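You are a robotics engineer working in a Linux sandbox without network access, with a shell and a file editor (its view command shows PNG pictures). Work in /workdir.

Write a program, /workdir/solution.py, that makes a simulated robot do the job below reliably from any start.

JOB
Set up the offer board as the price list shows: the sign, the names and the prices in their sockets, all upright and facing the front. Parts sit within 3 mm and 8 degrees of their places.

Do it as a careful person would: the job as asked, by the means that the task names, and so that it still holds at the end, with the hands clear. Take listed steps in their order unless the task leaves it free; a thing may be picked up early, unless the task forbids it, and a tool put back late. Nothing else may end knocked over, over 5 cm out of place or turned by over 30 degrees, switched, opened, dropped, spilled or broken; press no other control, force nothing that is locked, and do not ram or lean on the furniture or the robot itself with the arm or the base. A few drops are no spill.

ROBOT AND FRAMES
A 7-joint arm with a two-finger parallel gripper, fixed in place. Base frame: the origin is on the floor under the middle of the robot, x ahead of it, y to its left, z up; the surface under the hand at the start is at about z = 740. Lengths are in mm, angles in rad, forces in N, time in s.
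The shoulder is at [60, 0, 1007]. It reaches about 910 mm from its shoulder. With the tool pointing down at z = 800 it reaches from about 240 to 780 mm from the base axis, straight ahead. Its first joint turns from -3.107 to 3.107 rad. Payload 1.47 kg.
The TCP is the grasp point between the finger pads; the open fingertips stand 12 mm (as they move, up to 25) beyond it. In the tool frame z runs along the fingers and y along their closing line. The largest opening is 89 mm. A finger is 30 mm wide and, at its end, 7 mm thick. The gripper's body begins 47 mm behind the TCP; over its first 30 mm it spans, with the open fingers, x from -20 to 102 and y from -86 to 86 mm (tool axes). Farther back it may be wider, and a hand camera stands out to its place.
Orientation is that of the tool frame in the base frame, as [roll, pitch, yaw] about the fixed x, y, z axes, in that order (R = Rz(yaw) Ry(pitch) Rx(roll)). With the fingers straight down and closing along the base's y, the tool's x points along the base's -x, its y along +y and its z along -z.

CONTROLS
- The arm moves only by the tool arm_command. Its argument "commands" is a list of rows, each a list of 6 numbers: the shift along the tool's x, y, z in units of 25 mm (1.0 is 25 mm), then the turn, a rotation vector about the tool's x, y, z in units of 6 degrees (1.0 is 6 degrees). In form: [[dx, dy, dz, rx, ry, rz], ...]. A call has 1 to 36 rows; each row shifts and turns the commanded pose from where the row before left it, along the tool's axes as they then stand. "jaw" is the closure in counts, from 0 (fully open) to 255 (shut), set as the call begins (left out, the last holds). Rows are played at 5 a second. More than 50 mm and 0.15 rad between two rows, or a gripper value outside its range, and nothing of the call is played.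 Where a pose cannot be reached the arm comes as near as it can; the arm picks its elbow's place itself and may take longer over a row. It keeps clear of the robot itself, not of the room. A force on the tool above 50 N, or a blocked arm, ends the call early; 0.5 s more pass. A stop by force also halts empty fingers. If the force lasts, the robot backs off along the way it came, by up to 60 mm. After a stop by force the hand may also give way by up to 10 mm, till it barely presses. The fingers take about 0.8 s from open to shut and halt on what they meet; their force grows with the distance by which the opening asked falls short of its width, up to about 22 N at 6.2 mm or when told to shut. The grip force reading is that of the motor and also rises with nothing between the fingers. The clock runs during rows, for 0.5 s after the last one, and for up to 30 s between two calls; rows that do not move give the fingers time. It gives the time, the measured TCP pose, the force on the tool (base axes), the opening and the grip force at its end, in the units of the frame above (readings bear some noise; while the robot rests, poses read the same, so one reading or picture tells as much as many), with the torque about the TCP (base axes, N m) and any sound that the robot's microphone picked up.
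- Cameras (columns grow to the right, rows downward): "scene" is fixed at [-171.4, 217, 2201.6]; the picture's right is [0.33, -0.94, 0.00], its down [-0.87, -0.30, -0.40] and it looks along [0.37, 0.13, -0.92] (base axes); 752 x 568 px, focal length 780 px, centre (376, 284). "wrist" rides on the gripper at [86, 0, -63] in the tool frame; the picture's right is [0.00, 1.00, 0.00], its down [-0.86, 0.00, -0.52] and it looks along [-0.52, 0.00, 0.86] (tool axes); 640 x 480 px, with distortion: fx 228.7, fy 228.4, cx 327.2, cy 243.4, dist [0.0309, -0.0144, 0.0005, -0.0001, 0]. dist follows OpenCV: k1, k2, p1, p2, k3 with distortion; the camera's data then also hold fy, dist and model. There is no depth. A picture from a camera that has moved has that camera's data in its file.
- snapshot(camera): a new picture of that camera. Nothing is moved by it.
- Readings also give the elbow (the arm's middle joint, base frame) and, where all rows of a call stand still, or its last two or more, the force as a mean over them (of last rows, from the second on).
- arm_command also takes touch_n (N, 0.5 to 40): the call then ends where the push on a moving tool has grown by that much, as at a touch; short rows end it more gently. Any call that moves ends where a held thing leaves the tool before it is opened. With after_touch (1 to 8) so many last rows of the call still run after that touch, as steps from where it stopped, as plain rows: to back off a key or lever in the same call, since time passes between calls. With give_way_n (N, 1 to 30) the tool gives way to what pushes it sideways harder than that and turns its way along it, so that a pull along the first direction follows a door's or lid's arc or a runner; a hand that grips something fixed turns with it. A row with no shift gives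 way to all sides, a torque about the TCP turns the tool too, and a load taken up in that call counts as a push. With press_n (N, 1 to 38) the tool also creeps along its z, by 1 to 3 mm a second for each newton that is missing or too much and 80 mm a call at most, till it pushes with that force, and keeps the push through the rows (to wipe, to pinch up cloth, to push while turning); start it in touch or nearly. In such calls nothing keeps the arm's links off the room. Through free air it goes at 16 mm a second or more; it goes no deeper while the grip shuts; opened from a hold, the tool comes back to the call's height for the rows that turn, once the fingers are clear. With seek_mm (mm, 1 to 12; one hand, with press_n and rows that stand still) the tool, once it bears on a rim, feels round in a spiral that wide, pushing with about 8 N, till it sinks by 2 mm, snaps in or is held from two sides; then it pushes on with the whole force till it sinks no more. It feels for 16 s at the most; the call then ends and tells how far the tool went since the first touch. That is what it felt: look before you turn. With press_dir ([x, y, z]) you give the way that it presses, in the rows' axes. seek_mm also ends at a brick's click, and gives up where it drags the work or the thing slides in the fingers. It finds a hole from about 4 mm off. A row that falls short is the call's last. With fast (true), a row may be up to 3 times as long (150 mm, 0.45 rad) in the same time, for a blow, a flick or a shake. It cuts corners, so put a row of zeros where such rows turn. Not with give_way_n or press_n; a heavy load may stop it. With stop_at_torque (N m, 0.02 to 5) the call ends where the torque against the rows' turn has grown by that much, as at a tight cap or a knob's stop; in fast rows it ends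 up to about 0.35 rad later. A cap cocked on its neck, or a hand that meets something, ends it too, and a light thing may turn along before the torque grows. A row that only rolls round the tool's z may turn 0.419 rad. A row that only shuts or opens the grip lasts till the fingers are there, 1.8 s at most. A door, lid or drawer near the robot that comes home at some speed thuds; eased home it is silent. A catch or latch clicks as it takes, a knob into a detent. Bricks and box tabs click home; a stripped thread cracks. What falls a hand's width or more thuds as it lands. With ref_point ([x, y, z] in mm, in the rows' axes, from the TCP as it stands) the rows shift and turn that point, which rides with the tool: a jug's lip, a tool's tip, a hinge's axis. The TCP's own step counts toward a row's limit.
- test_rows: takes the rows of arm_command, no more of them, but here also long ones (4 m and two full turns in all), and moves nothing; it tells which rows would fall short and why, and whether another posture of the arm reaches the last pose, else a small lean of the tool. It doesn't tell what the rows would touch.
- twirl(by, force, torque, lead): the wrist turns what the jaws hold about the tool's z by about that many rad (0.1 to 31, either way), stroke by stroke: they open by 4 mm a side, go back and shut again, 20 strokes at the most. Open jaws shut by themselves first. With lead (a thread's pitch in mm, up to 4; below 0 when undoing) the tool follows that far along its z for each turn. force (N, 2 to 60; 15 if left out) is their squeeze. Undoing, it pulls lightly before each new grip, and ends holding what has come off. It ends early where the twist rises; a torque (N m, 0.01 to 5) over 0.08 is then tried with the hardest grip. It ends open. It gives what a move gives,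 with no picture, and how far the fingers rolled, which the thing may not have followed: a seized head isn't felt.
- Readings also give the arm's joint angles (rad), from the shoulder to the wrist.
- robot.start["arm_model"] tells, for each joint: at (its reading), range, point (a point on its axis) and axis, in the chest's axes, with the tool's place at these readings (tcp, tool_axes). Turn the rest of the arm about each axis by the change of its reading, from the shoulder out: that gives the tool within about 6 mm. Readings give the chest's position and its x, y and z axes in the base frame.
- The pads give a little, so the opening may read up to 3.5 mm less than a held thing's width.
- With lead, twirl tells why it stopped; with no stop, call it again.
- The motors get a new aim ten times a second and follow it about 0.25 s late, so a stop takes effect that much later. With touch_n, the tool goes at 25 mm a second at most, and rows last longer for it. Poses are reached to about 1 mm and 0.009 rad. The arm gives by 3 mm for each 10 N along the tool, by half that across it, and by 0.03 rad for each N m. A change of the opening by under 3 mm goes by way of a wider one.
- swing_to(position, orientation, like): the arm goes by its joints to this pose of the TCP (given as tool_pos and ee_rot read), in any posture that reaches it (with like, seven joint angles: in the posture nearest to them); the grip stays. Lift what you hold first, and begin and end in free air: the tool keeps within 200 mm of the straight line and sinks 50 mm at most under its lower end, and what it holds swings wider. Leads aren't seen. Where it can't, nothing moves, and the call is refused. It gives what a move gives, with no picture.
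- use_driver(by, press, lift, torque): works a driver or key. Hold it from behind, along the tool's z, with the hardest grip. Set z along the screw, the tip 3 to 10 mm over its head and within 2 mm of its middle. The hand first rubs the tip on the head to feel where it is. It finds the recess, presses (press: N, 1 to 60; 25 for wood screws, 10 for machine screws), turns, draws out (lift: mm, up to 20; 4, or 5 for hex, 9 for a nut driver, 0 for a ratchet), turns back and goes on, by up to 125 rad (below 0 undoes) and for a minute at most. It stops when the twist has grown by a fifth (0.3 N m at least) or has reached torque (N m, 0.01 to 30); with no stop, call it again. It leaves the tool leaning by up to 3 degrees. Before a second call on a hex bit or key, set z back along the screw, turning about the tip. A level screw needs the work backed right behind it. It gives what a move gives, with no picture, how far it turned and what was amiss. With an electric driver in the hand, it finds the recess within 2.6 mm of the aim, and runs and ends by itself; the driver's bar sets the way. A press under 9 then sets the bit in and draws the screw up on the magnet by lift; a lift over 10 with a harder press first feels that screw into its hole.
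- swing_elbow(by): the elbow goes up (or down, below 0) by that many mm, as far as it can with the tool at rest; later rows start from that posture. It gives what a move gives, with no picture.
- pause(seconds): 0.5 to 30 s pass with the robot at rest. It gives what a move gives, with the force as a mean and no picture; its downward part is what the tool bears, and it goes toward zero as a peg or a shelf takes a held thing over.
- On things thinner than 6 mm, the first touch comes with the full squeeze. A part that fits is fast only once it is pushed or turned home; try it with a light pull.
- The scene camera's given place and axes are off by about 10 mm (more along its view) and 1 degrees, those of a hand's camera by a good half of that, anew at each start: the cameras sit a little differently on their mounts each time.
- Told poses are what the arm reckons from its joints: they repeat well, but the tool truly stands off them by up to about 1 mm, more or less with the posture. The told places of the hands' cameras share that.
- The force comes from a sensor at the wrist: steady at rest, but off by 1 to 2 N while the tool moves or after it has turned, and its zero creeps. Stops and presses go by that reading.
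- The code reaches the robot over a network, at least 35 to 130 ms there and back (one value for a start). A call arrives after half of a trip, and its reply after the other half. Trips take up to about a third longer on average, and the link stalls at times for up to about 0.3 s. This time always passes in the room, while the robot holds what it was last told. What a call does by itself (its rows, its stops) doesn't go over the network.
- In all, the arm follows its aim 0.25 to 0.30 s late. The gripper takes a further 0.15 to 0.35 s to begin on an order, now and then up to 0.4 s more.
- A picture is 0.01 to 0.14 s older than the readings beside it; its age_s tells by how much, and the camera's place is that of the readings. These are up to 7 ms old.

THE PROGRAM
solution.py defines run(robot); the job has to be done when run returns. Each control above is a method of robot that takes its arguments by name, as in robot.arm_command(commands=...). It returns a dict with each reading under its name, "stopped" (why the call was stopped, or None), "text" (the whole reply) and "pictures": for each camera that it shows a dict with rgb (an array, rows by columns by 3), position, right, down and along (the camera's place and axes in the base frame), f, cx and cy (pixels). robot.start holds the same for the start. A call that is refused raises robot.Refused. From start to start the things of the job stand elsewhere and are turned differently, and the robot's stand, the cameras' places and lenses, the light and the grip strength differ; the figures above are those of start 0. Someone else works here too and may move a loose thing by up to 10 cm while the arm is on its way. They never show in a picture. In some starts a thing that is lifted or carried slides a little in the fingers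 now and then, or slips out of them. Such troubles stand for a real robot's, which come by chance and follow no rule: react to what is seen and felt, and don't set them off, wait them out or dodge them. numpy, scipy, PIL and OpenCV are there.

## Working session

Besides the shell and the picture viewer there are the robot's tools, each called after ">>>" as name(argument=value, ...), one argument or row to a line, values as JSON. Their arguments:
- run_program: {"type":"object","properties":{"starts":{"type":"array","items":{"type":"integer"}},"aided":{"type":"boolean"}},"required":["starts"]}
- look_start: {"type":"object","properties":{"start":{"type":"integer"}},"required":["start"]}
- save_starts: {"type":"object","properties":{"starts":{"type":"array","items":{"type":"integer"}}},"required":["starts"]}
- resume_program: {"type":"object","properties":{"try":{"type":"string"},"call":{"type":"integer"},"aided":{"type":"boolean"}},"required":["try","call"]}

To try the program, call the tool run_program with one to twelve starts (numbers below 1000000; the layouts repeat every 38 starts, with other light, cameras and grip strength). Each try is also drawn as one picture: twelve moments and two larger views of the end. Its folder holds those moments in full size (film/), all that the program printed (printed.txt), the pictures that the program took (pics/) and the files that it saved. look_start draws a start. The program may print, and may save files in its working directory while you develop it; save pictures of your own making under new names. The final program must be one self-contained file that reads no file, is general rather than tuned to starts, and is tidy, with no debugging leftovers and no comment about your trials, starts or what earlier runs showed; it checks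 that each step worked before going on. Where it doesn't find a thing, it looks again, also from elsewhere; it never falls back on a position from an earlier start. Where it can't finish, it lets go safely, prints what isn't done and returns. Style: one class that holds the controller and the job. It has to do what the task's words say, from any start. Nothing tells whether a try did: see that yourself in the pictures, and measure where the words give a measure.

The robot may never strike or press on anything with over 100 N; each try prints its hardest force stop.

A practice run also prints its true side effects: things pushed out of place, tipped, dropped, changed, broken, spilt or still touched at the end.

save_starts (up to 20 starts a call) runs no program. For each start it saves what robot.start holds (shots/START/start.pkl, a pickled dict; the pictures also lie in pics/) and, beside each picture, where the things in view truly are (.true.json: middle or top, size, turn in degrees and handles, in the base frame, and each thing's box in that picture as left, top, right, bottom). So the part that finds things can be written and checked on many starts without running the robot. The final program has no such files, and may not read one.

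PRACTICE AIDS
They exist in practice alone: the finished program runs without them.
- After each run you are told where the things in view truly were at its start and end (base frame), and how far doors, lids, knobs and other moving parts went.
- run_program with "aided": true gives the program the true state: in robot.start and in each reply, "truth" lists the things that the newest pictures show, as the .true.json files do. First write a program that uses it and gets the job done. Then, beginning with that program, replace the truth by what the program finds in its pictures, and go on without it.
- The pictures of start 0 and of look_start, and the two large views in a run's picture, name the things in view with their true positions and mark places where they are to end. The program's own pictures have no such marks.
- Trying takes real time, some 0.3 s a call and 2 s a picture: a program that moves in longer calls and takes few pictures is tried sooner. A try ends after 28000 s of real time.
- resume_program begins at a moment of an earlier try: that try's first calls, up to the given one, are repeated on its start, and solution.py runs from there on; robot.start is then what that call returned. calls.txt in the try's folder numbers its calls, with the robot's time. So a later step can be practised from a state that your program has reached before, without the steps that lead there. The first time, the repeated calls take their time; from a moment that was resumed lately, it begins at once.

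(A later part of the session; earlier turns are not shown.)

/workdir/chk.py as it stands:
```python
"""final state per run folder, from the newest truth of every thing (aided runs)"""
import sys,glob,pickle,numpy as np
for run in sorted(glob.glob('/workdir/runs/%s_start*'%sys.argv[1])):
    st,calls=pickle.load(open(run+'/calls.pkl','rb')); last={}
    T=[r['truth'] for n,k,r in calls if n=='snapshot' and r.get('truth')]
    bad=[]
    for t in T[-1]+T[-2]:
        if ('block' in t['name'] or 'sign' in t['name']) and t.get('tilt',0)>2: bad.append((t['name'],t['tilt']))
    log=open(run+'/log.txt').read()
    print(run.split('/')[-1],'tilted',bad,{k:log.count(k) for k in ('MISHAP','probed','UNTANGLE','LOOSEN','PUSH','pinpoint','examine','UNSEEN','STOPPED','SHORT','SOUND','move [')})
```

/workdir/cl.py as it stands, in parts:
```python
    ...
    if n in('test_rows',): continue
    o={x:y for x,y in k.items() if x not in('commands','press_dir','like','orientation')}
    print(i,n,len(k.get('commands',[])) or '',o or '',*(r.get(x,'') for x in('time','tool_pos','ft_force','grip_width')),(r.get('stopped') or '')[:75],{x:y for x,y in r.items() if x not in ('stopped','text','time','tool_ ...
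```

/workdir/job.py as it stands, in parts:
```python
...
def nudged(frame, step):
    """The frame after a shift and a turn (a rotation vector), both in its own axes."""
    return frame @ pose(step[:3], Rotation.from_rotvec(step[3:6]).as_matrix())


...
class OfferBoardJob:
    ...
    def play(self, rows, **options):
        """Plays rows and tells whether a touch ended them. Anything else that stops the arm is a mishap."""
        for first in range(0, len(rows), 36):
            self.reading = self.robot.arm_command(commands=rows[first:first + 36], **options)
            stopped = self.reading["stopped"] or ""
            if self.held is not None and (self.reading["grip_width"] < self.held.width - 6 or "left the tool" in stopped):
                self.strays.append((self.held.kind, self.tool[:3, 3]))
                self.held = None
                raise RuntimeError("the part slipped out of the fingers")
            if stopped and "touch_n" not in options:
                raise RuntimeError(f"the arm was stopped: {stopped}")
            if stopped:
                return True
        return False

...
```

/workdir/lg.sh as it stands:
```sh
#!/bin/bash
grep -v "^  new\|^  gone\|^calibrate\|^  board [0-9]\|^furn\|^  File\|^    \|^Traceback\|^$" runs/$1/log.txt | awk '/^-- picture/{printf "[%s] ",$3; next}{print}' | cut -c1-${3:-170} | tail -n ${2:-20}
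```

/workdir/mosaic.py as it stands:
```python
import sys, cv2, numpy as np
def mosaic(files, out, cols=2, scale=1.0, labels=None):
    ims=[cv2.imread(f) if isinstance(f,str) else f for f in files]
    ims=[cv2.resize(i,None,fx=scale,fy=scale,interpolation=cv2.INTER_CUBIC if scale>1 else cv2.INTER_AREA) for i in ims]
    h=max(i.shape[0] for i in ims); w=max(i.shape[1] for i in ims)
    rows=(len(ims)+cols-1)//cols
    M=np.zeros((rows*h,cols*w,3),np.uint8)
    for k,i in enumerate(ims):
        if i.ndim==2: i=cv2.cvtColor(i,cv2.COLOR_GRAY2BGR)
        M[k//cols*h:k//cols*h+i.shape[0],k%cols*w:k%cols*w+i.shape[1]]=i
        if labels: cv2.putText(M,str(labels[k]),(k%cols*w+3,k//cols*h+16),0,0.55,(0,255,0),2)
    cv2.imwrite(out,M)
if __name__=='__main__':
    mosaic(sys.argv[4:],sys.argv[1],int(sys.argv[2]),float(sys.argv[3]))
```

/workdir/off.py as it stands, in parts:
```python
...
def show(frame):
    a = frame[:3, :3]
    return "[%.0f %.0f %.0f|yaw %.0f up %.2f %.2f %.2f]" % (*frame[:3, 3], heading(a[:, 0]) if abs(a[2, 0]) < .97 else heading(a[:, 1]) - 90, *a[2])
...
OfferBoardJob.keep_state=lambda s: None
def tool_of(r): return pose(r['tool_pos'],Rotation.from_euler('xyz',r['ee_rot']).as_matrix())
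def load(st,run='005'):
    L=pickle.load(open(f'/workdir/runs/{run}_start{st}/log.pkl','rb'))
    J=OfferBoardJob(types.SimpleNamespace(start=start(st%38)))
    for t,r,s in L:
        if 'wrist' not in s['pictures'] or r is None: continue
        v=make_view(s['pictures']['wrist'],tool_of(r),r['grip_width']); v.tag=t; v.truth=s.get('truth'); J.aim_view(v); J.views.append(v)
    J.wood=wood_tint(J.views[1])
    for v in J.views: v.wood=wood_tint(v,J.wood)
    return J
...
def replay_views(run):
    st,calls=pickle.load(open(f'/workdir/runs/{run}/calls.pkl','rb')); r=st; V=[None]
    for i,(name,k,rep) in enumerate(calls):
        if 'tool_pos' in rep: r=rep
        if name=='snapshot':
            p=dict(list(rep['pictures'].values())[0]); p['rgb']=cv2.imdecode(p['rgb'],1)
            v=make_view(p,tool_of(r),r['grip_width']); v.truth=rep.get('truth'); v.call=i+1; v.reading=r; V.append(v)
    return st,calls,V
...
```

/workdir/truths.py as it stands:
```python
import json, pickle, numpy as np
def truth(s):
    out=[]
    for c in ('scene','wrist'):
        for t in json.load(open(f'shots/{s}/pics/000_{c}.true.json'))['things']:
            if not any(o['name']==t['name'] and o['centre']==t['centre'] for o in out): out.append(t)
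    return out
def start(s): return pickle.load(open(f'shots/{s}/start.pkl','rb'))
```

>>> run_program(
  starts=[0,1,2,4,5,8,9,10,11,12],
  aided=true,
)

```text
start 0: the program ran to its end; ended at 647 s after 394 calls; force stops 0; side effects: none; picture: runs/016_start0/film.png
truly, at the start (base frame, mm): offer board middle [414.0, 400.0, 798.0], turned -45.0 degrees; offer sign middle [264.0, 646.0, 772.0], turned -45.0 degrees; soy sauce name block middle [245.0, 561.0, 762.0], turned 66.0 degrees; number seven block middle [416.0, 138.0, 758.0], turned 18.0 degrees; number nine block middle [275.0, 241.0, 758.0], turned 101.0 degrees; number five block middle [382.0, 220.0, 758.0], turned 97.0 degrees; oyster sauce name block middle [190.0, 337.0, 758.0], turned -47.0 degrees; number five block middle [811.0, 73.0, 758.0], turned -56.0 degrees; number eight block middle [693.0, 459.0, 758.0], turned -178.0 degrees; number zero block middle [350.0, 175.0, 758.0], turned 150.0 degrees; sugar name block middle [349.0, 662.0, 758.0], turned -23.0 degrees; number three block middle [607.0, 422.0, 758.0], turned -156.0 degrees; number six block middle [501.0, 268.0, 758.0], turned 53.0 degrees; number zero block middle [702.0, -38.0, 758.0], turned 78.0 degrees; number two block middle [530.0, 127.0, 762.0], turned -64.0 degrees; number one block middle [618.0, 132.0, 762.0], turned -44.0 degrees
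truly, at the end (base frame, mm): offer board middle [416.0, 398.0, 798.0], turned -46.0 degrees; offer sign middle [479.0, 458.0, 874.0], turned -46.0 degrees; soy sauce name block middle [389.0, 475.0, 831.0], turned -46.0 degrees; number seven block middle [449.0, 413.0, 831.0], turned -46.0 degrees; number nine block middle [485.0, 376.0, 831.0], turned -46.0 degrees; number five block middle [407.0, 373.0, 799.0], turned -46.0 degrees; oyster sauce name block middle [348.0, 434.0, 799.0], turned -46.0 degrees; number five block middle [513.0, 347.0, 831.0], turned -46.0 degrees; number eight block middle [444.0, 336.0, 799.0], turned -46.0 degrees; number zero block middle [429.0, 267.0, 767.0], turned -46.0 degrees; sugar name block middle [306.0, 395.0, 767.0], turned -46.0 degrees; number three block middle [366.0, 332.0, 767.0], turned -46.0 degrees; number six block middle [403.0, 296.0, 767.0], turned -46.0 degrees; number zero block middle [471.0, 307.0, 799.0], turned -46.0 degrees; name tray middle [187.0, 569.0, 746.0], turned -45.0 degrees; vinegar name block middle [129.0, 553.0, 762.0], turned -51.0 degrees
'SPECIAL OFFER': the part does not go into its socket
The offer board is set up.
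cpu 44 s, robot 647 s, 80 pictures

start 1: the program ran to its end; ended at 662 s after 387 calls; force stops 0; side effects: none; picture: runs/016_start1/film.png
truly, at the start (base frame, mm): offer board middle [415.0, 473.0, 798.0], turned -45.0 degrees; offer sign middle [257.0, 719.0, 772.0], turned -34.0 degrees; soy sauce name block middle [232.0, 572.0, 762.0], turned 71.0 degrees; number seven block middle [313.0, 333.0, 758.0], turned -37.0 degrees; number nine block middle [528.0, 60.0, 758.0], turned -144.0 degrees; number five block middle [635.0, 386.0, 758.0], turned 154.0 degrees; oyster sauce name block middle [241.0, 380.0, 758.0], turned -79.0 degrees; number five block middle [814.0, 87.0, 758.0], turned -167.0 degrees; number eight block middle [653.0, 534.0, 758.0], turned -12.0 degrees; number zero block middle [723.0, 152.0, 758.0], turned 146.0 degrees; sugar name block middle [507.0, 649.0, 758.0], turned 3.0 degrees; number three block middle [380.0, 292.0, 758.0], turned -48.0 degrees; number six block middle [566.0, 25.0, 758.0], turned 15.0 degrees; number zero block middle [349.0, 238.0, 758.0], turned 27.0 degrees; vinegar name block middle [136.0, 606.0, 762.0], turned -46.0 degrees
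truly, at the end (base frame, mm): offer board middle [415.0, 473.0, 798.0], turned -45.0 degrees; offer sign middle [477.0, 535.0, 874.0], turned -45.0 degrees; soy sauce name block middle [388.0, 551.0, 831.0], turned -45.0 degrees; number seven block middle [449.0, 490.0, 831.0], turned -45.0 degrees; number nine block middle [486.0, 453.0, 831.0], turned -45.0 degrees; number five block middle [407.0, 448.0, 799.0], turned -45.0 degrees; oyster sauce name block middle [348.0, 509.0, 799.0], turned -45.0 degrees; number five block middle [514.0, 425.0, 831.0], turned -45.0 degrees; number eight block middle [444.0, 412.0, 799.0], turned -45.0 degrees; number zero block middle [473.0, 384.0, 799.0], turned -45.0 degrees; sugar name block middle [306.0, 468.0, 767.0], turned -45.0 degrees; number three block middle [366.0, 407.0, 767.0], turned -45.0 degrees; number six block middle [404.0, 371.0, 767.0], turned -45.0 degrees; number zero block middle [432.0, 342.0, 767.0], turned -45.0 degrees; number two block middle [516.0, 198.0, 762.0], turned -65.0 degrees; number tray middle [583.0, 223.0, 746.0], turned -45.0 degrees
'3': the part slipped out of the fingers
'5': the part slipped out of the fingers
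The offer board is set up.
cpu 66 s, robot 662 s, 72 pictures

start 2: the program ran to its end; ended at 704 s after 413 calls; force stops 0; side effects: none; picture: runs/016_start2/film.png
truly, at the start (base frame, mm): offer board middle [403.0, 467.0, 798.0], turned -54.0 degrees; offer sign middle [264.0, 716.0, 772.0], turned -45.0 degrees; soy sauce name block middle [187.0, 695.0, 762.0], turned -106.0 degrees; number seven block middle [257.0, 331.0, 758.0], turned -154.0 degrees; number nine block middle [450.0, 159.0, 758.0], turned 98.0 degrees; number five block middle [627.0, 243.0, 762.0], turned -48.0 degrees; oyster sauce name block middle [206.0, 416.0, 758.0], turned 127.0 degrees; number five block middle [683.0, 368.0, 758.0], turned 30.0 degrees; number eight block middle [830.0, 93.0, 758.0], turned -172.0 degrees; number zero block middle [726.0, 2.0, 758.0], turned -152.0 degrees; sugar name block middle [322.0, 768.0, 758.0], turned -76.0 degrees; number three block middle [597.0, 136.0, 762.0], turned -42.0 degrees; number six block middle [584.0, -9.0, 758.0], turned 37.0 degrees; number zero block middle [610.0, 332.0, 762.0], turned 178.0 degrees; number two block middle [529.0, 201.0, 762.0], turned -67.0 degrees
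truly, at the end (base frame, mm): offer board middle [403.0, 467.0, 798.0], turned -54.0 degrees; offer sign middle [473.0, 519.0, 874.0], turned -54.0 degrees; soy sauce name block middle [387.0, 548.0, 831.0], turned -54.0 degrees; number seven block middle [438.0, 479.0, 831.0], turned -54.0 degrees; number nine block middle [469.0, 437.0, 831.0], turned -54.0 degrees; number five block middle [392.0, 444.0, 799.0], turned -55.0 degrees; oyster sauce name block middle [340.0, 513.0, 799.0], turned -54.0 degrees; number five block middle [492.0, 404.0, 831.0], turned -54.0 degrees; number eight block middle [421.0, 402.0, 799.0], turned -54.0 degrees; number zero block middle [445.0, 370.0, 799.0], turned -54.0 degrees; sugar name block middle [294.0, 479.0, 767.0], turned -53.0 degrees; number three block middle [344.0, 410.0, 767.0], turned -54.0 degrees; number six block middle [375.0, 368.0, 767.0], turned -54.0 degrees; number zero block middle [399.0, 336.0, 767.0], turned -54.0 degrees; name tray middle [187.0, 640.0, 746.0], turned -45.0 degrees; number two block middle [529.0, 201.0, 762.0], turned -67.0 degrees
'3': the part slipped out of the fingers
The offer board is set up.
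cpu 39 s, robot 704 s, 79 pictures

start 4: the program ran to its end; ended at 631 s after 353 calls; force stops 0; side effects: none; picture: runs/016_start4/film.png
truly, at the start (base frame, mm): offer board middle [585.0, 8.0, 798.0], turned -179.0 degrees; offer sign middle [541.0, 324.0, 772.0], turned -88.0 degrees; soy sauce name block middle [462.0, 262.0, 762.0], turned 11.0 degrees; number seven block middle [401.0, 73.0, 758.0], turned -10.0 degrees; number nine block middle [272.0, -359.0, 758.0], turned -92.0 degrees; number five block middle [367.0, -178.0, 762.0], turned 137.0 degrees; oyster sauce name block middle [328.0, 288.0, 762.0], turned -84.0 degrees; number five block middle [300.0, -75.0, 758.0], turned -112.0 degrees; number eight block middle [644.0, -194.0, 758.0], turned 90.0 degrees; number zero block middle [377.0, -69.0, 758.0], turned -74.0 degrees; sugar name block middle [506.0, 373.0, 762.0], turned -92.0 degrees; number three block middle [269.0, -249.0, 758.0], turned 108.0 degrees; number six block middle [405.0, 120.0, 758.0], turned 70.0 degrees; number zero block middle [444.0, -344.0, 762.0], turned 159.0 degrees; vinegar name block middle [379.0, 349.0, 762.0], turned -94.0 degrees; name tray middle [433.0, 321.0, 746.0], turned -88.0 degrees
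truly, at the end (base frame, mm): offer board middle [585.0, 8.0, 798.0], turned -179.0 degrees; offer sign middle [587.0, -79.0, 874.0], turned -179.0 degrees; soy sauce name block middle [659.0, -26.0, 831.0], turned -179.0 degrees; number seven block middle [573.0, -27.0, 831.0], turned -179.0 degrees; number nine block middle [521.0, -29.0, 831.0], turned -179.0 degrees; number five block middle [572.0, 31.0, 799.0], turned -179.0 degrees; oyster sauce name block middle [658.0, 32.0, 799.0], turned -179.0 degrees; number five block middle [481.0, -29.0, 831.0], turned -179.0 degrees; number eight block middle [520.0, 29.0, 799.0], turned -179.0 degrees; number zero block middle [478.0, 87.0, 767.0], turned -179.0 degrees; sugar name block middle [658.0, 90.0, 767.0], turned -179.0 degrees; number three block middle [572.0, 89.0, 767.0], turned -179.0 degrees; number six block middle [520.0, 87.0, 767.0], turned -179.0 degrees; number zero block middle [480.0, 29.0, 799.0], turned -179.0 degrees; number two block middle [355.0, -225.0, 762.0], turned -110.0 degrees; number tray middle [420.0, -255.0, 746.0], turned -90.0 degrees
The offer board is set up.
cpu 39 s, robot 631 s, 68 pictures

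start 5: the program ran to its end; ended at 550 s after 325 calls; force stops 0; side effects: none; picture: runs/016_start5/film.png
truly, at the start (base frame, mm): offer board middle [272.0, 470.0, 798.0], turned -45.0 degrees; offer sign middle [113.0, 711.0, 772.0], turned -42.0 degrees; soy sauce name block middle [63.0, 611.0, 762.0], turned -39.0 degrees; number seven block middle [582.0, 111.0, 758.0], turned -111.0 degrees; number nine block middle [508.0, 616.0, 758.0], turned -140.0 degrees; number five block middle [426.0, 248.0, 762.0], turned 106.0 degrees; oyster sauce name block middle [108.0, 394.0, 758.0], turned 20.0 degrees; number five block middle [201.0, 343.0, 758.0], turned 174.0 degrees; number eight block middle [433.0, 658.0, 758.0], turned 148.0 degrees; number zero block middle [532.0, 464.0, 758.0], turned 63.0 degrees; sugar name block middle [231.0, 713.0, 758.0], turned 118.0 degrees; number three block middle [574.0, 421.0, 758.0], turned 120.0 degrees; number six block middle [609.0, 167.0, 758.0], turned -118.0 degrees; number zero block middle [468.0, 13.0, 758.0], turned -54.0 degrees; number two block middle [375.0, 198.0, 762.0], turned -65.0 degrees; number tray middle [442.0, 223.0, 746.0], turned -45.0 degrees
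truly, at the end (base frame, mm): offer board middle [272.0, 470.0, 798.0], turned -45.0 degrees; offer sign middle [335.0, 532.0, 874.0], turned -45.0 degrees; soy sauce name block middle [245.0, 547.0, 831.0], turned -45.0 degrees; number seven block middle [306.0, 486.0, 831.0], turned -45.0 degrees; number nine block middle [343.0, 450.0, 831.0], turned -45.0 degrees; number five block middle [370.0, 422.0, 831.0], turned -45.0 degrees; oyster sauce name block middle [204.0, 506.0, 799.0], turned -45.0 degrees; number five block middle [264.0, 446.0, 799.0], turned -45.0 degrees; number eight block middle [301.0, 409.0, 799.0], turned -45.0 degrees; number zero block middle [288.0, 340.0, 767.0], turned -45.0 degrees; sugar name block middle [163.0, 466.0, 767.0], turned -45.0 degrees; number three block middle [223.0, 405.0, 767.0], turned -45.0 degrees; number six block middle [261.0, 368.0, 767.0], turned -45.0 degrees; number zero block middle [330.0, 380.0, 799.0], turned -45.0 degrees; name tray middle [41.0, 631.0, 746.0], turned -42.0 degrees; vinegar name block middle [-17.0, 612.0, 762.0], turned -48.0 degrees
The offer board is set up.
cpu 30 s, robot 550 s, 63 pictures

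start 8: the program ran to its end; ended at 578 s after 343 calls; force stops 0; side effects: none; picture: runs/016_start8/film.png
truly, at the start (base frame, mm): offer board middle [418.0, 457.0, 798.0], turned -51.0 degrees; offer sign middle [264.0, 716.0, 772.0], turned -45.0 degrees; soy sauce name block middle [250.0, 607.0, 762.0], turned 16.0 degrees; number seven block middle [763.0, 155.0, 758.0], turned 33.0 degrees; number nine block middle [551.0, 288.0, 762.0], turned 36.0 degrees; number five block middle [636.0, 440.0, 758.0], turned -46.0 degrees; oyster sauce name block middle [374.0, 692.0, 758.0], turned 97.0 degrees; number five block middle [281.0, 295.0, 758.0], turned -77.0 degrees; number eight block middle [513.0, 301.0, 762.0], turned -138.0 degrees; number zero block middle [576.0, 256.0, 762.0], turned -60.0 degrees; sugar name block middle [32.0, 553.0, 758.0], turned 153.0 degrees; number three block middle [471.0, 120.0, 758.0], turned 28.0 degrees; number six block middle [378.0, 249.0, 758.0], turned 121.0 degrees; number zero block middle [650.0, 268.0, 762.0], turned 32.0 degrees; number two block middle [516.0, 198.0, 762.0], turned -65.0 degrees; number one block middle [605.0, 202.0, 762.0], turned -45.0 degrees
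truly, at the end (base frame, mm): offer board middle [418.0, 457.0, 798.0], turned -51.0 degrees; offer sign middle [487.0, 512.0, 874.0], turned -51.0 degrees; soy sauce name block middle [400.0, 536.0, 831.0], turned -51.0 degrees; number seven block middle [454.0, 469.0, 831.0], turned -51.0 degrees; number nine block middle [486.0, 430.0, 831.0], turned -51.0 degrees; number five block middle [511.0, 398.0, 831.0], turned -51.0 degrees; oyster sauce name block middle [354.0, 501.0, 799.0], turned -51.0 degrees; number five block middle [409.0, 433.0, 799.0], turned -51.0 degrees; number eight block middle [441.0, 393.0, 799.0], turned -51.0 degrees; number zero block middle [421.0, 326.0, 767.0], turned -51.0 degrees; sugar name block middle [309.0, 463.0, 767.0], turned -51.0 degrees; number three block middle [362.0, 397.0, 767.0], turned -51.0 degrees; number six block middle [396.0, 357.0, 767.0], turned -51.0 degrees; number zero block middle [466.0, 362.0, 799.0], turned -51.0 degrees; name tray middle [187.0, 640.0, 746.0], turned -45.0 degrees; vinegar name block middle [129.0, 624.0, 762.0], turned -51.0 degrees
The offer board is set up.
cpu 34 s, robot 578 s, 67 pictures

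start 9: the program ran to its end; ended at 619 s after 373 calls; force stops 0; side effects: none; picture: runs/016_start9/film.png
truly, at the start (base frame, mm): offer board middle [375.0, 364.0, 798.0], turned -42.0 degrees; offer sign middle [228.0, 610.0, 772.0], turned -45.0 degrees; soy sauce name block middle [240.0, 270.0, 758.0], turned 128.0 degrees; number seven block middle [656.0, 11.0, 758.0], turned -42.0 degrees; number nine block middle [594.0, 191.0, 762.0], turned 1.0 degrees; number five block middle [543.0, 178.0, 762.0], turned 33.0 degrees; oyster sauce name block middle [276.0, 186.0, 758.0], turned -136.0 degrees; number five block middle [602.0, 281.0, 758.0], turned 171.0 degrees; number eight block middle [666.0, 402.0, 758.0], turned 162.0 degrees; number zero block middle [450.0, 161.0, 762.0], turned -50.0 degrees; sugar name block middle [82.0, 714.0, 758.0], turned 23.0 degrees; number three block middle [639.0, -68.0, 758.0], turned -172.0 degrees; number six block middle [361.0, 88.0, 758.0], turned -166.0 degrees; number zero block middle [491.0, 182.0, 762.0], turned 89.0 degrees; number two block middle [481.0, 92.0, 762.0], turned -65.0 degrees; number one block middle [569.0, 95.0, 762.0], turned -45.0 degrees
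truly, at the end (base frame, mm): offer board middle [375.0, 364.0, 798.0], turned -42.0 degrees; offer sign middle [434.0, 429.0, 874.0], turned -42.0 degrees; soy sauce name block middle [344.0, 440.0, 831.0], turned -42.0 degrees; number seven block middle [408.0, 382.0, 831.0], turned -42.0 degrees; number nine block middle [446.0, 347.0, 831.0], turned -42.0 degrees; number five block middle [476.0, 320.0, 831.0], turned -42.0 degrees; oyster sauce name block middle [306.0, 396.0, 799.0], turned -42.0 degrees; number five block middle [369.0, 339.0, 799.0], turned -42.0 degrees; number eight block middle [407.0, 304.0, 799.0], turned -42.0 degrees; number zero block middle [437.0, 277.0, 799.0], turned -43.0 degrees; sugar name block middle [266.0, 353.0, 767.0], turned -42.0 degrees; number three block middle [329.0, 296.0, 767.0], turned -42.0 degrees; number six block middle [368.0, 261.0, 767.0], turned -42.0 degrees; number zero block middle [397.0, 234.0, 767.0], turned -42.0 degrees; name tray middle [152.0, 534.0, 746.0], turned -45.0 degrees; vinegar name block middle [93.0, 518.0, 762.0], turned -51.0 degrees
'6': the part slipped out of the fingers
The offer board is set up.
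cpu 36 s, robot 619 s, 70 pictures

start 10: the program ran to its end; ended at 528 s after 312 calls; force stops 0; side effects: none; picture: runs/016_start10/film.png
truly, at the start (base frame, mm): offer board middle [437.0, 506.0, 798.0], turned -49.0 degrees; offer sign middle [264.0, 716.0, 772.0], turned -45.0 degrees; soy sauce name block middle [175.0, 558.0, 762.0], turned -150.0 degrees; number seven block middle [547.0, 320.0, 762.0], turned 124.0 degrees; number nine block middle [777.0, 117.0, 758.0], turned 74.0 degrees; number five block middle [647.0, 27.0, 758.0], turned -109.0 degrees; oyster sauce name block middle [230.0, 402.0, 758.0], turned -18.0 degrees; number five block middle [709.0, 91.0, 758.0], turned -18.0 degrees; number eight block middle [661.0, 495.0, 758.0], turned 94.0 degrees; number zero block middle [364.0, 334.0, 758.0], turned -121.0 degrees; sugar name block middle [136.0, 453.0, 758.0], turned 161.0 degrees; number three block middle [306.0, 335.0, 758.0], turned 27.0 degrees; number six block middle [356.0, 256.0, 758.0], turned -127.0 degrees; number zero block middle [401.0, 153.0, 758.0], turned 6.0 degrees; number two block middle [516.0, 198.0, 762.0], turned -65.0 degrees; number one block middle [605.0, 202.0, 762.0], turned -45.0 degrees
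truly, at the end (base frame, mm): offer board middle [438.0, 506.0, 798.0], turned -49.0 degrees; offer sign middle [503.0, 563.0, 874.0], turned -49.0 degrees; soy sauce name block middle [415.0, 585.0, 831.0], turned -48.0 degrees; number seven block middle [472.0, 521.0, 831.0], turned -48.0 degrees; number nine block middle [507.0, 481.0, 831.0], turned -49.0 degrees; number five block middle [533.0, 451.0, 831.0], turned -49.0 degrees; oyster sauce name block middle [371.0, 547.0, 799.0], turned -49.0 degrees; number five block middle [428.0, 482.0, 799.0], turned -49.0 degrees; number eight block middle [463.0, 444.0, 799.0], turned -49.0 degrees; number zero block middle [445.0, 375.0, 767.0], turned -49.0 degrees; sugar name block middle [328.0, 508.0, 767.0], turned -48.0 degrees; number three block middle [385.0, 444.0, 767.0], turned -49.0 degrees; number six block middle [419.0, 405.0, 767.0], turned -49.0 degrees; number zero block middle [489.0, 414.0, 799.0], turned -49.0 degrees; number two block middle [516.0, 198.0, 762.0], turned -65.0 degrees; number tray middle [583.0, 223.0, 746.0], turned -45.0 degrees
The offer board is set up.
cpu 29 s, robot 528 s, 60 pictures

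start 11: the program ran to its end; ended at 512 s after 305 calls; force stops 0; side effects: none; picture: runs/016_start11/film.png
truly, at the start (base frame, mm): offer board middle [271.0, 502.0, 798.0], turned -40.0 degrees; offer sign middle [158.0, 752.0, 772.0], turned -45.0 degrees; soy sauce name block middle [166.0, 390.0, 758.0], turned -30.0 degrees; number seven block middle [540.0, 189.0, 762.0], turned 75.0 degrees; number nine block middle [220.0, 319.0, 758.0], turned 66.0 degrees; number five block middle [476.0, 387.0, 762.0], turned -42.0 degrees; oyster sauce name block middle [103.0, 622.0, 762.0], turned 45.0 degrees; number five block middle [387.0, 664.0, 758.0], turned -36.0 degrees; number eight block middle [285.0, 228.0, 758.0], turned -6.0 degrees; number zero block middle [662.0, 148.0, 758.0], turned 145.0 degrees; sugar name block middle [98.0, 734.0, 762.0], turned -48.0 degrees; number three block middle [564.0, 284.0, 762.0], turned 136.0 degrees; number six block middle [436.0, 321.0, 762.0], turned -99.0 degrees; number zero block middle [361.0, 173.0, 758.0], turned 8.0 degrees; vinegar name block middle [23.0, 659.0, 762.0], turned -51.0 degrees; name tray middle [81.0, 675.0, 746.0], turned -45.0 degrees
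truly, at the end (base frame, mm): offer board middle [271.0, 502.0, 798.0], turned -40.0 degrees; offer sign middle [326.0, 569.0, 874.0], turned -39.0 degrees; soy sauce name block middle [237.0, 576.0, 831.0], turned -40.0 degrees; number seven block middle [302.0, 521.0, 831.0], turned -40.0 degrees; number nine block middle [343.0, 488.0, 831.0], turned -40.0 degrees; number five block middle [373.0, 463.0, 831.0], turned -40.0 degrees; oyster sauce name block middle [199.0, 532.0, 799.0], turned -40.0 degrees; number five block middle [265.0, 476.0, 799.0], turned -40.0 degrees; number eight block middle [305.0, 443.0, 799.0], turned -40.0 degrees; number zero block middle [337.0, 418.0, 799.0], turned -40.0 degrees; sugar name block middle [162.0, 488.0, 767.0], turned -40.0 degrees; number three block middle [228.0, 432.0, 767.0], turned -40.0 degrees; number six block middle [269.0, 399.0, 767.0], turned -39.0 degrees; number zero block middle [299.0, 373.0, 767.0], turned -40.0 degrees; vinegar name block middle [23.0, 659.0, 762.0], turned -51.0 degrees; name tray middle [81.0, 675.0, 746.0], turned -45.0 degrees
The offer board is set up.
cpu 31 s, robot 512 s, 59 pictures

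start 12: the program ran to its end; ended at 494 s after 299 calls; force stops 0; side effects: none; picture: runs/016_start12/film.png
truly, at the start (base frame, mm): offer board middle [378.0, 506.0, 798.0], turned -45.0 degrees; offer sign middle [215.0, 745.0, 772.0], turned -50.0 degrees; soy sauce name block middle [137.0, 713.0, 762.0], turned -166.0 degrees; number seven block middle [354.0, 260.0, 758.0], turned -5.0 degrees; number nine block middle [397.0, 160.0, 758.0], turned -86.0 degrees; number five block middle [358.0, 331.0, 758.0], turned -178.0 degrees; oyster sauce name block middle [70.0, 585.0, 762.0], turned -46.0 degrees; number five block middle [462.0, 132.0, 758.0], turned 93.0 degrees; number eight block middle [420.0, 203.0, 758.0], turned -177.0 degrees; number zero block middle [587.0, 448.0, 758.0], turned -36.0 degrees; sugar name block middle [470.0, 676.0, 758.0], turned -161.0 degrees; number three block middle [659.0, 437.0, 758.0], turned 25.0 degrees; number six block middle [564.0, 363.0, 762.0], turned -21.0 degrees; number zero block middle [323.0, 300.0, 758.0], turned 157.0 degrees; number two block middle [481.0, 233.0, 762.0], turned -65.0 degrees; number one block middle [569.0, 237.0, 762.0], turned -45.0 degrees
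truly, at the end (base frame, mm): offer board middle [378.0, 506.0, 798.0], turned -45.0 degrees; offer sign middle [439.0, 567.0, 874.0], turned -45.0 degrees; soy sauce name block middle [350.0, 583.0, 831.0], turned -45.0 degrees; number seven block middle [411.0, 522.0, 831.0], turned -45.0 degrees; number nine block middle [448.0, 485.0, 831.0], turned -45.0 degrees; number five block middle [370.0, 481.0, 799.0], turned -45.0 degrees; oyster sauce name block middle [310.0, 542.0, 799.0], turned -45.0 degrees; number five block middle [476.0, 457.0, 831.0], turned -45.0 degrees; number eight block middle [407.0, 443.0, 799.0], turned -45.0 degrees; number zero block middle [435.0, 416.0, 799.0], turned -45.0 degrees; sugar name block middle [269.0, 501.0, 767.0], turned -45.0 degrees; number three block middle [329.0, 440.0, 767.0], turned -45.0 degrees; number six block middle [366.0, 403.0, 767.0], turned -46.0 degrees; number zero block middle [395.0, 375.0, 767.0], turned -46.0 degrees; number two block middle [481.0, 233.0, 762.0], turned -65.0 degrees; number tray middle [548.0, 258.0, 746.0], turned -45.0 degrees
The offer board is set up.
cpu 35 s, robot 494 s, 59 pictures
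```

```bash
cd /workdir && python chk.py 016; ./lg.sh 016_start0 400 | sed -n '/serve 12/,$p' | head -70
```

```text
016_start0 tilted [] {'MISHAP': 1, 'probed': 0, 'UNTANGLE': 0, 'LOOSEN': 0, 'PUSH': 0, 'pinpoint': 1, 'examine': 11, 'UNSEEN': 5, 'STOPPED': 0, 'SHORT': 0, 'SOUND': 0, 'move [': 15}
016_start1 tilted [] {'MISHAP': 2, 'probed': 2, 'UNTANGLE': 0, 'LOOSEN': 0, 'PUSH': 0, 'pinpoint': 1, 'examine': 8, 'UNSEEN': 0, 'STOPPED': 2, 'SHORT': 0, 'SOUND': 1, 'move [': 17}
016_start10 tilted [] {'MISHAP': 0, 'probed': 4, 'UNTANGLE': 0, 'LOOSEN': 0, 'PUSH': 0, 'pinpoint': 0, 'examine': 6, 'UNSEEN': 0, 'STOPPED': 0, 'SHORT': 0, 'SOUND': 0, 'move [': 13}
016_start11 tilted [] {'MISHAP': 0, 'probed': 2, 'UNTANGLE': 1, 'LOOSEN': 0, 'PUSH': 0, 'pinpoint': 0, 'examine': 6, 'UNSEEN': 0, 'STOPPED': 0, 'SHORT': 0, 'SOUND': 0, 'move [': 13}
016_start12 tilted [] {'MISHAP': 0, 'probed': 0, 'UNTANGLE': 0, 'LOOSEN': 0, 'PUSH': 0, 'pinpoint': 0, 'examine': 7, 'UNSEEN': 0, 'STOPPED': 0, 'SHORT': 0, 'SOUND': 0, 'move [': 13}
016_start2 tilted [] {'MISHAP': 1, 'probed': 1, 'UNTANGLE': 0, 'LOOSEN': 0, 'PUSH': 0, 'pinpoint': 1, 'examine': 11, 'UNSEEN': 0, 'STOPPED': 1, 'SHORT': 0, 'SOUND': 0, 'move [': 17}
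016_start4 tilted [] {'MISHAP': 0, 'probed': 5, 'UNTANGLE': 0, 'LOOSEN': 0, 'PUSH': 0, 'pinpoint': 0, 'examine': 5, 'UNSEEN': 0, 'STOPPED': 0, 'SHORT': 0, 'SOUND': 0, 'move [': 15}
016_start5 tilted [] {'MISHAP': 0, 'probed': 7, 'UNTANGLE': 0, 'LOOSEN': 0, 'PUSH': 0, 'pinpoint': 0, 'examine': 7, 'UNSEEN': 0, 'STOPPED': 0, 'SHORT': 0, 'SOUND': 0, 'move [': 13}
016_start8 tilted [] {'MISHAP': 0, 'probed': 4, 'UNTANGLE': 0, 'LOOSEN': 0, 'PUSH': 0, 'pinpoint': 1, 'examine': 5, 'UNSEEN': 0, 'STOPPED': 0, 'SHORT': 0, 'SOUND': 0, 'move [': 14}
016_start9 tilted [] {'MISHAP': 1, 'probed': 2, 'UNTANGLE': 1, 'LOOSEN': 0, 'PUSH': 0, 'pinpoint': 1, 'examine': 5, 'UNSEEN': 0, 'STOPPED': 1, 'SHORT': 0, 'SOUND': 1, 'move [': 16}
serve 12 SPECIAL OFFER [263 645 772|yaw -45 up 0.00 0.00 1.00]
[57] move [263 645 787|yaw -45 up 0.00 0.00 -1.00] open 32 to 12  grip [ 0.  0. 15.]
picked 14.0 14.0
[58]   hold UNSEEN
[59]   line up [-0.7 -0.2 77.4 -0.1  0.2 -0.4]
  lowered 52.4 [ 0.5 -2.2]
[60]   hold UNSEEN
[61]   hold UNSEEN
[62]   line up [-0.4  0.  77.3 -0.1 -0.1 -0.3]
  lowered 51.4 [ 1.8 -2.2]
[63]   hold UNSEEN
MISHAP the part does not go into its socket [481 458 955|yaw -46 up -0.02 -0.01 -1.00] 
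[64]   hold UNSEEN
  lowered -0.5 [-0.4 -0.7]
[65] [66] [67] [68]   pinpoint digit [299 577 785|yaw -15 up -0.98 -0.19 0.01] 0.53 0.39
[69] serve 12 SPECIAL OFFER [247 592 824|yaw -18 up 1.00 0.00 0.00]
[70] examine sign [239 595 772|yaw 163 up 0.00 0.00 1.00] 1
[71] examine sign [240 595 772|yaw -17 up 0.00 -0.00 1.00] 2
[72] serve 12 SPECIAL OFFER [239 595 772|yaw -17 up 0.00 0.00 1.00]
[73] move [239 596 788|yaw -17 up 0.00 0.00 -1.00] open 32 to 12  grip [ 0.  0. 15.]
picked 14.0 14.0
[74]   hold 0.78 [0.7 0.7 0.7] 0.8
[75]   line up [ 1.1  0.5 75.9  0.3 -0.3  0.3]
  lowered -0.1 [ 0.4 -0.3]
[76]   shows SPECIAL OFFER 0.96 48
[77] [78]   shows SUGAR 1.0 40
  shows 3 0.95 25
  shows 6 0.0 0
[79]   shows 6 1.0 32
  shows 0 0.0 0
  shows 0 0.95 37
  shows OYSTER SAUCE 1.0 40
  shows 5 1.0 1
  shows 5 1.0 37
  shows 8 0.0 0
  shows 8 0.99 32
  shows 0 0.0 0
  shows 0 0.91 37
  shows SOY SAUCE 0.0 0
  shows SOY SAUCE 0.94 19
  shows 7 0.0 0
  shows 7 1.0 4
[80]   shows 7 1.0 32
  shows 9 0.0 0
  shows 9 0.0 0
  shows 9 0.95 37
  shows 5 0.0 0
  shows 5 0.0 0
  shows 5 0.97 37
  shows SPECIAL OFFER 0.0 0
  shows SPECIAL OFFER 0.0 0
  shows SPECIAL OFFER 0.95 39
```

```bash
cd /workdir && cat pv.py; python pv.py 016_start0 57 58 60 64 65 69; python - <<'E'
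from off import *
st,calls,V=replay_views('016_start0')
for k in (57,58,59,60,61,63,64,65,69,70):
    t=[t for t in V[k].truth if 'sign' in t['name']]
    print(k,show(V[k].tool),[(x['centre'],x['yaw'],x['tilt']) for x in t], V[k].reading['grip_width'], V[k].reading['torque'])
E
```

```text
from off import *
run=sys.argv[1]; st,calls,V=replay_views(run); ks=[int(a) for a in sys.argv[2:]]
mosaic([gam(V[k]) for k in ks],'tmp/a.png',min(3,len(ks)) if len(ks)!=4 else 2,1.0 if len(ks)>4 or len(ks)==3 else 1.3,ks)
57 [263 646 858|yaw -45 up -0.00 -0.00 -1.00] [([264.0, 646.0, 772.0], -45.0, 0)] 69.9 [-0.07, 0.07, 0.0]
58 [473 460 960|yaw -45 up 0.00 0.00 -1.00] [([452.0, 482.0, 948.0], -47.0, 73)] 14.0 [-0.06, -0.04, 0.0]
59 [356 407 1022|yaw -101 up -0.00 0.00 -1.00] [([361.0, 437.0, 1010.0], -102.0, 74)] 14.0 [0.02, -0.04, -0.01]
60 [479 459 942|yaw -46 up -0.01 -0.01 -1.00] [([458.0, 481.0, 931.0], -46.0, 74)] 14.0 [0.13, 0.17, 0.02]
61 [478 458 960|yaw -46 up 0.01 0.00 -1.00] [([456.0, 480.0, 948.0], -46.0, 73)] 14.0 [-0.01, -0.01, 0.0]
63 [480 458 941|yaw -46 up -0.02 -0.01 -1.00] [([459.0, 480.0, 931.0], -46.0, 75)] 14.0 [-0.02, 0.2, 0.02]
64 [234 595 901|yaw -198 up 1.00 0.00 0.00] [([245.0, 592.0, 871.0], -18.0, 17)] 14.0 [0.0, -0.04, 0.03]
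65 [445 487 1013|yaw -42 up 0.50 0.00 -0.87] [([240.0, 596.0, 772.0], -17.0, 0)] 88.8 [-0.1, 0.07, -0.05]
69 [434 408 1026|yaw 48 up 0.26 -0.01 -0.97] [([240.0, 596.0, 772.0], -17.0, 0)] 88.8 [-0.11, 0.02, -0.01]
70 [182 612 886|yaw -18 up 0.94 -0.00 -0.34] [([240.0, 596.0, 772.0], -17.0, 0)] 69.9 [-0.02, 0.02, -0.08]
```

View /workdir/tmp/a.png

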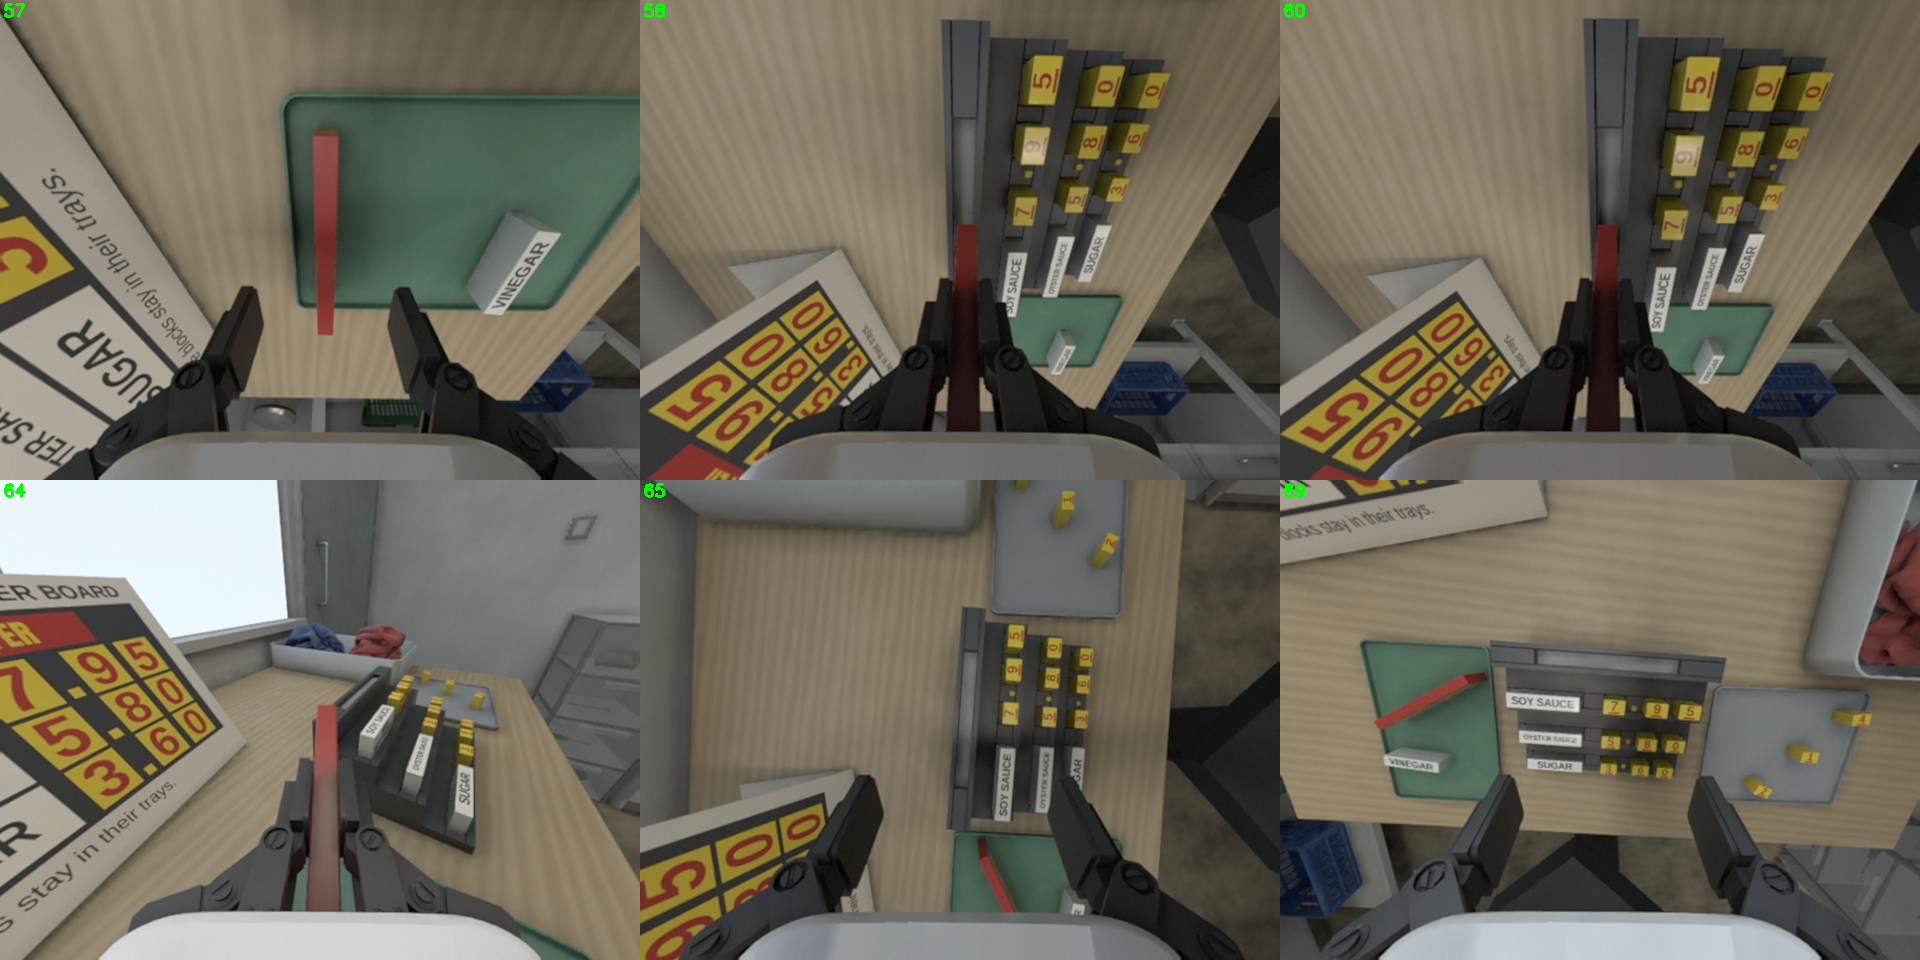

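```bash
cd /workdir && grep -n "picture 5[6-9]" runs/016_start0/log.txt; cat cl.py; python - <<'E'
from off import *
st,calls,V=replay_views('016_start0')
for i in range(V[57].call-1,V[59].call):
    n,k,r=calls[i]
    if n=='arm_command':
        print(i+1,n,len(k['commands']),{a:b for a,b in k.items() if a!='commands'},r['time'],r['tool_pos'],np.round(np.degrees(r['ee_rot'])),r['ft_force'],r['torque'],r['grip_width'],r['finger_force'],r['stopped'], [(t['centre'],t['yaw'],t['tilt']) for t in r.get('truth',[]) if 'sign' in t['name']])
        if len(k['commands'])>12:
            T=tool_of(prev); 
            for row in k['commands']:
                T=nudged(T,np.array(row)*np.repeat((25,np.radians(6)),3)); print('      ',show(T))
    if 'tool_pos' in r: prev=r
E
```

```text
212:-- picture 56 call 288 t 485.8
216:-- picture 57 call 292 t 492.6
219:-- picture 58 call 300 t 506.0
221:-- picture 59 call 303 t 510.5
import pickle,sys,numpy as np
np.set_printoptions(precision=1,suppress=True,linewidth=200)
st,calls=pickle.load(open(f'runs/{sys.argv[1]}/calls.pkl','rb')); a=int(sys.argv[2]); b=int(sys.argv[3]) if len(sys.argv)>3 else len(calls)
if a<0: a+=len(calls)+1
for i in range(a,b+1):
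    n,k,r=calls[i-1]
    if n in('test_rows',): continue
    o={x:y for x,y in k.items() if x not in('commands','press_dir','like','orientation')}
    print(i,n,len(k.get('commands',[])) or '',o or '',*(r.get(x,'') for x in('time','tool_pos','ft_force','grip_width')),(r.get('stopped') or '')[:75],{x:y for x,y in r.items() if x not in ('stopped','text','time','tool_pos','ee_rot','ft_force','torque','grip_width','finger_force','joint angles','elbow',"joints allow a turn about the tool's z of",'chest position','chest axes','truth','pictures')} or '')
293 arm_command 3 {'jaw': 164} 494.7 [263.1, 645.8, 858.5] [-180.    0.  -45.] [0.0, 0.2, 0.5] [-0.03, 0.0, 0.0] 32.1 0.1 None [([264.0, 646.0, 772.0], -45.0, 0)]
294 arm_command 1 {} 495.7 [263.6, 645.3, 842.5] [-180.    0.  -45.] [0.1, -0.3, 0.0] [0.04, 0.02, 0.0] 32.1 0.1 None [([264.0, 646.0, 772.0], -45.0, 0)]
295 arm_command 12 {'touch_n': 6} 498.7 [263.2, 645.2, 786.9] [180.  -0. -45.] [-0.3, -0.1, 0.2] [0.01, -0.05, 0.0] 32.1 0.1 None [([264.0, 646.0, 772.0], -45.0, 0)]
296 arm_command 3 {'jaw': 255} 500.5 [263.2, 645.2, 787.0] [180.  -0. -45.] [-0.4, -0.2, 0.3] [0.02, -0.04, 0.0] 14.0 21.7 None [([263.0, 645.0, 772.0], -45.0, 0)]
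297 arm_command 3 {} 501.7 [263.3, 644.8, 812.0] [180.  -0. -45.] [-0.1, 0.5, -0.5] [-0.08, -0.02, 0.0] 14.0 21.8 None [([263.0, 644.0, 772.0], -45.0, 0)]
299 arm_command 18 {} 506.0 [473.3, 460.0, 959.8] [180.  -0. -45.] [-0.1, 0.3, -0.8] [-0.06, -0.04, 0.0] 14.0 21.3 None [([452.0, 482.0, 948.0], -47.0, 73)]
       [263 645 838|yaw -45 up 0.00 0.00 -1.00]
       [263 645 864|yaw -45 up 0.00 0.00 -1.00]
       [263 645 864|yaw -45 up 0.00 0.00 -1.00]
       [275 639 891|yaw -45 up 0.00 0.00 -1.00]
       [287 633 919|yaw -45 up -0.00 0.00 -1.00]
       [310 620 922|yaw -45 up -0.00 0.00 -1.00]
       [332 606 922|yaw -45 up -0.00 0.00 -1.00]
       [354 591 922|yaw -45 up -0.00 0.00 -1.00]
       [374 575 922|yaw -45 up -0.00 0.00 -1.00]
       [393 558 922|yaw -45 up -0.00 0.00 -1.00]
       [412 540 922|yaw -45 up -0.00 0.00 -1.00]
       [429 521 933|yaw -45 up -0.00 0.00 -1.00]
       [445 501 945|yaw -45 up -0.00 0.00 -1.00]
       [460 481 958|yaw -45 up -0.00 0.00 -1.00]
       [474 460 959|yaw -45 up -0.00 -0.00 -1.00]
       [474 460 959|yaw -45 up -0.00 -0.00 -1.00]
       [474 460 959|yaw -45 up -0.00 -0.00 -1.00]
       [474 460 959|yaw -45 up -0.00 -0.00 -1.00]
302 arm_command 16 {} 510.5 [355.6, 407.2, 1022.4] [ 180.    0. -101.] [-0.3, -0.2, -1.2] [0.02, -0.04, -0.01] 14.0 22.0 None [([361.0, 437.0, 1010.0], -102.0, 74)]
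       [473 460 966|yaw -45 up 0.00 0.00 -1.00]
       [473 460 966|yaw -45 up 0.00 0.00 -1.00]
       [463 457 971|yaw -50 up -0.00 0.00 -1.00]
       [453 453 977|yaw -55 up -0.00 0.00 -1.00]
       [442 449 983|yaw -61 up -0.01 0.00 -1.00]
       [432 445 988|yaw -66 up -0.01 0.01 -1.00]
       [421 441 994|yaw -71 up -0.01 0.01 -1.00]
       [410 436 1000|yaw -76 up -0.01 0.01 -1.00]
       [399 431 1006|yaw -81 up -0.01 0.01 -1.00]
       [388 425 1011|yaw -86 up -0.00 0.01 -1.00]
       [377 420 1017|yaw -91 up -0.00 0.01 -1.00]
       [366 414 1023|yaw -96 up -0.00 0.00 -1.00]
       [355 407 1023|yaw -101 up 0.00 -0.00 -1.00]
       [355 407 1023|yaw -101 up 0.00 -0.00 -1.00]
       [355 407 1023|yaw -101 up 0.00 -0.00 -1.00]
       [355 407 1023|yaw -101 up 0.00 -0.00 -1.00]
```

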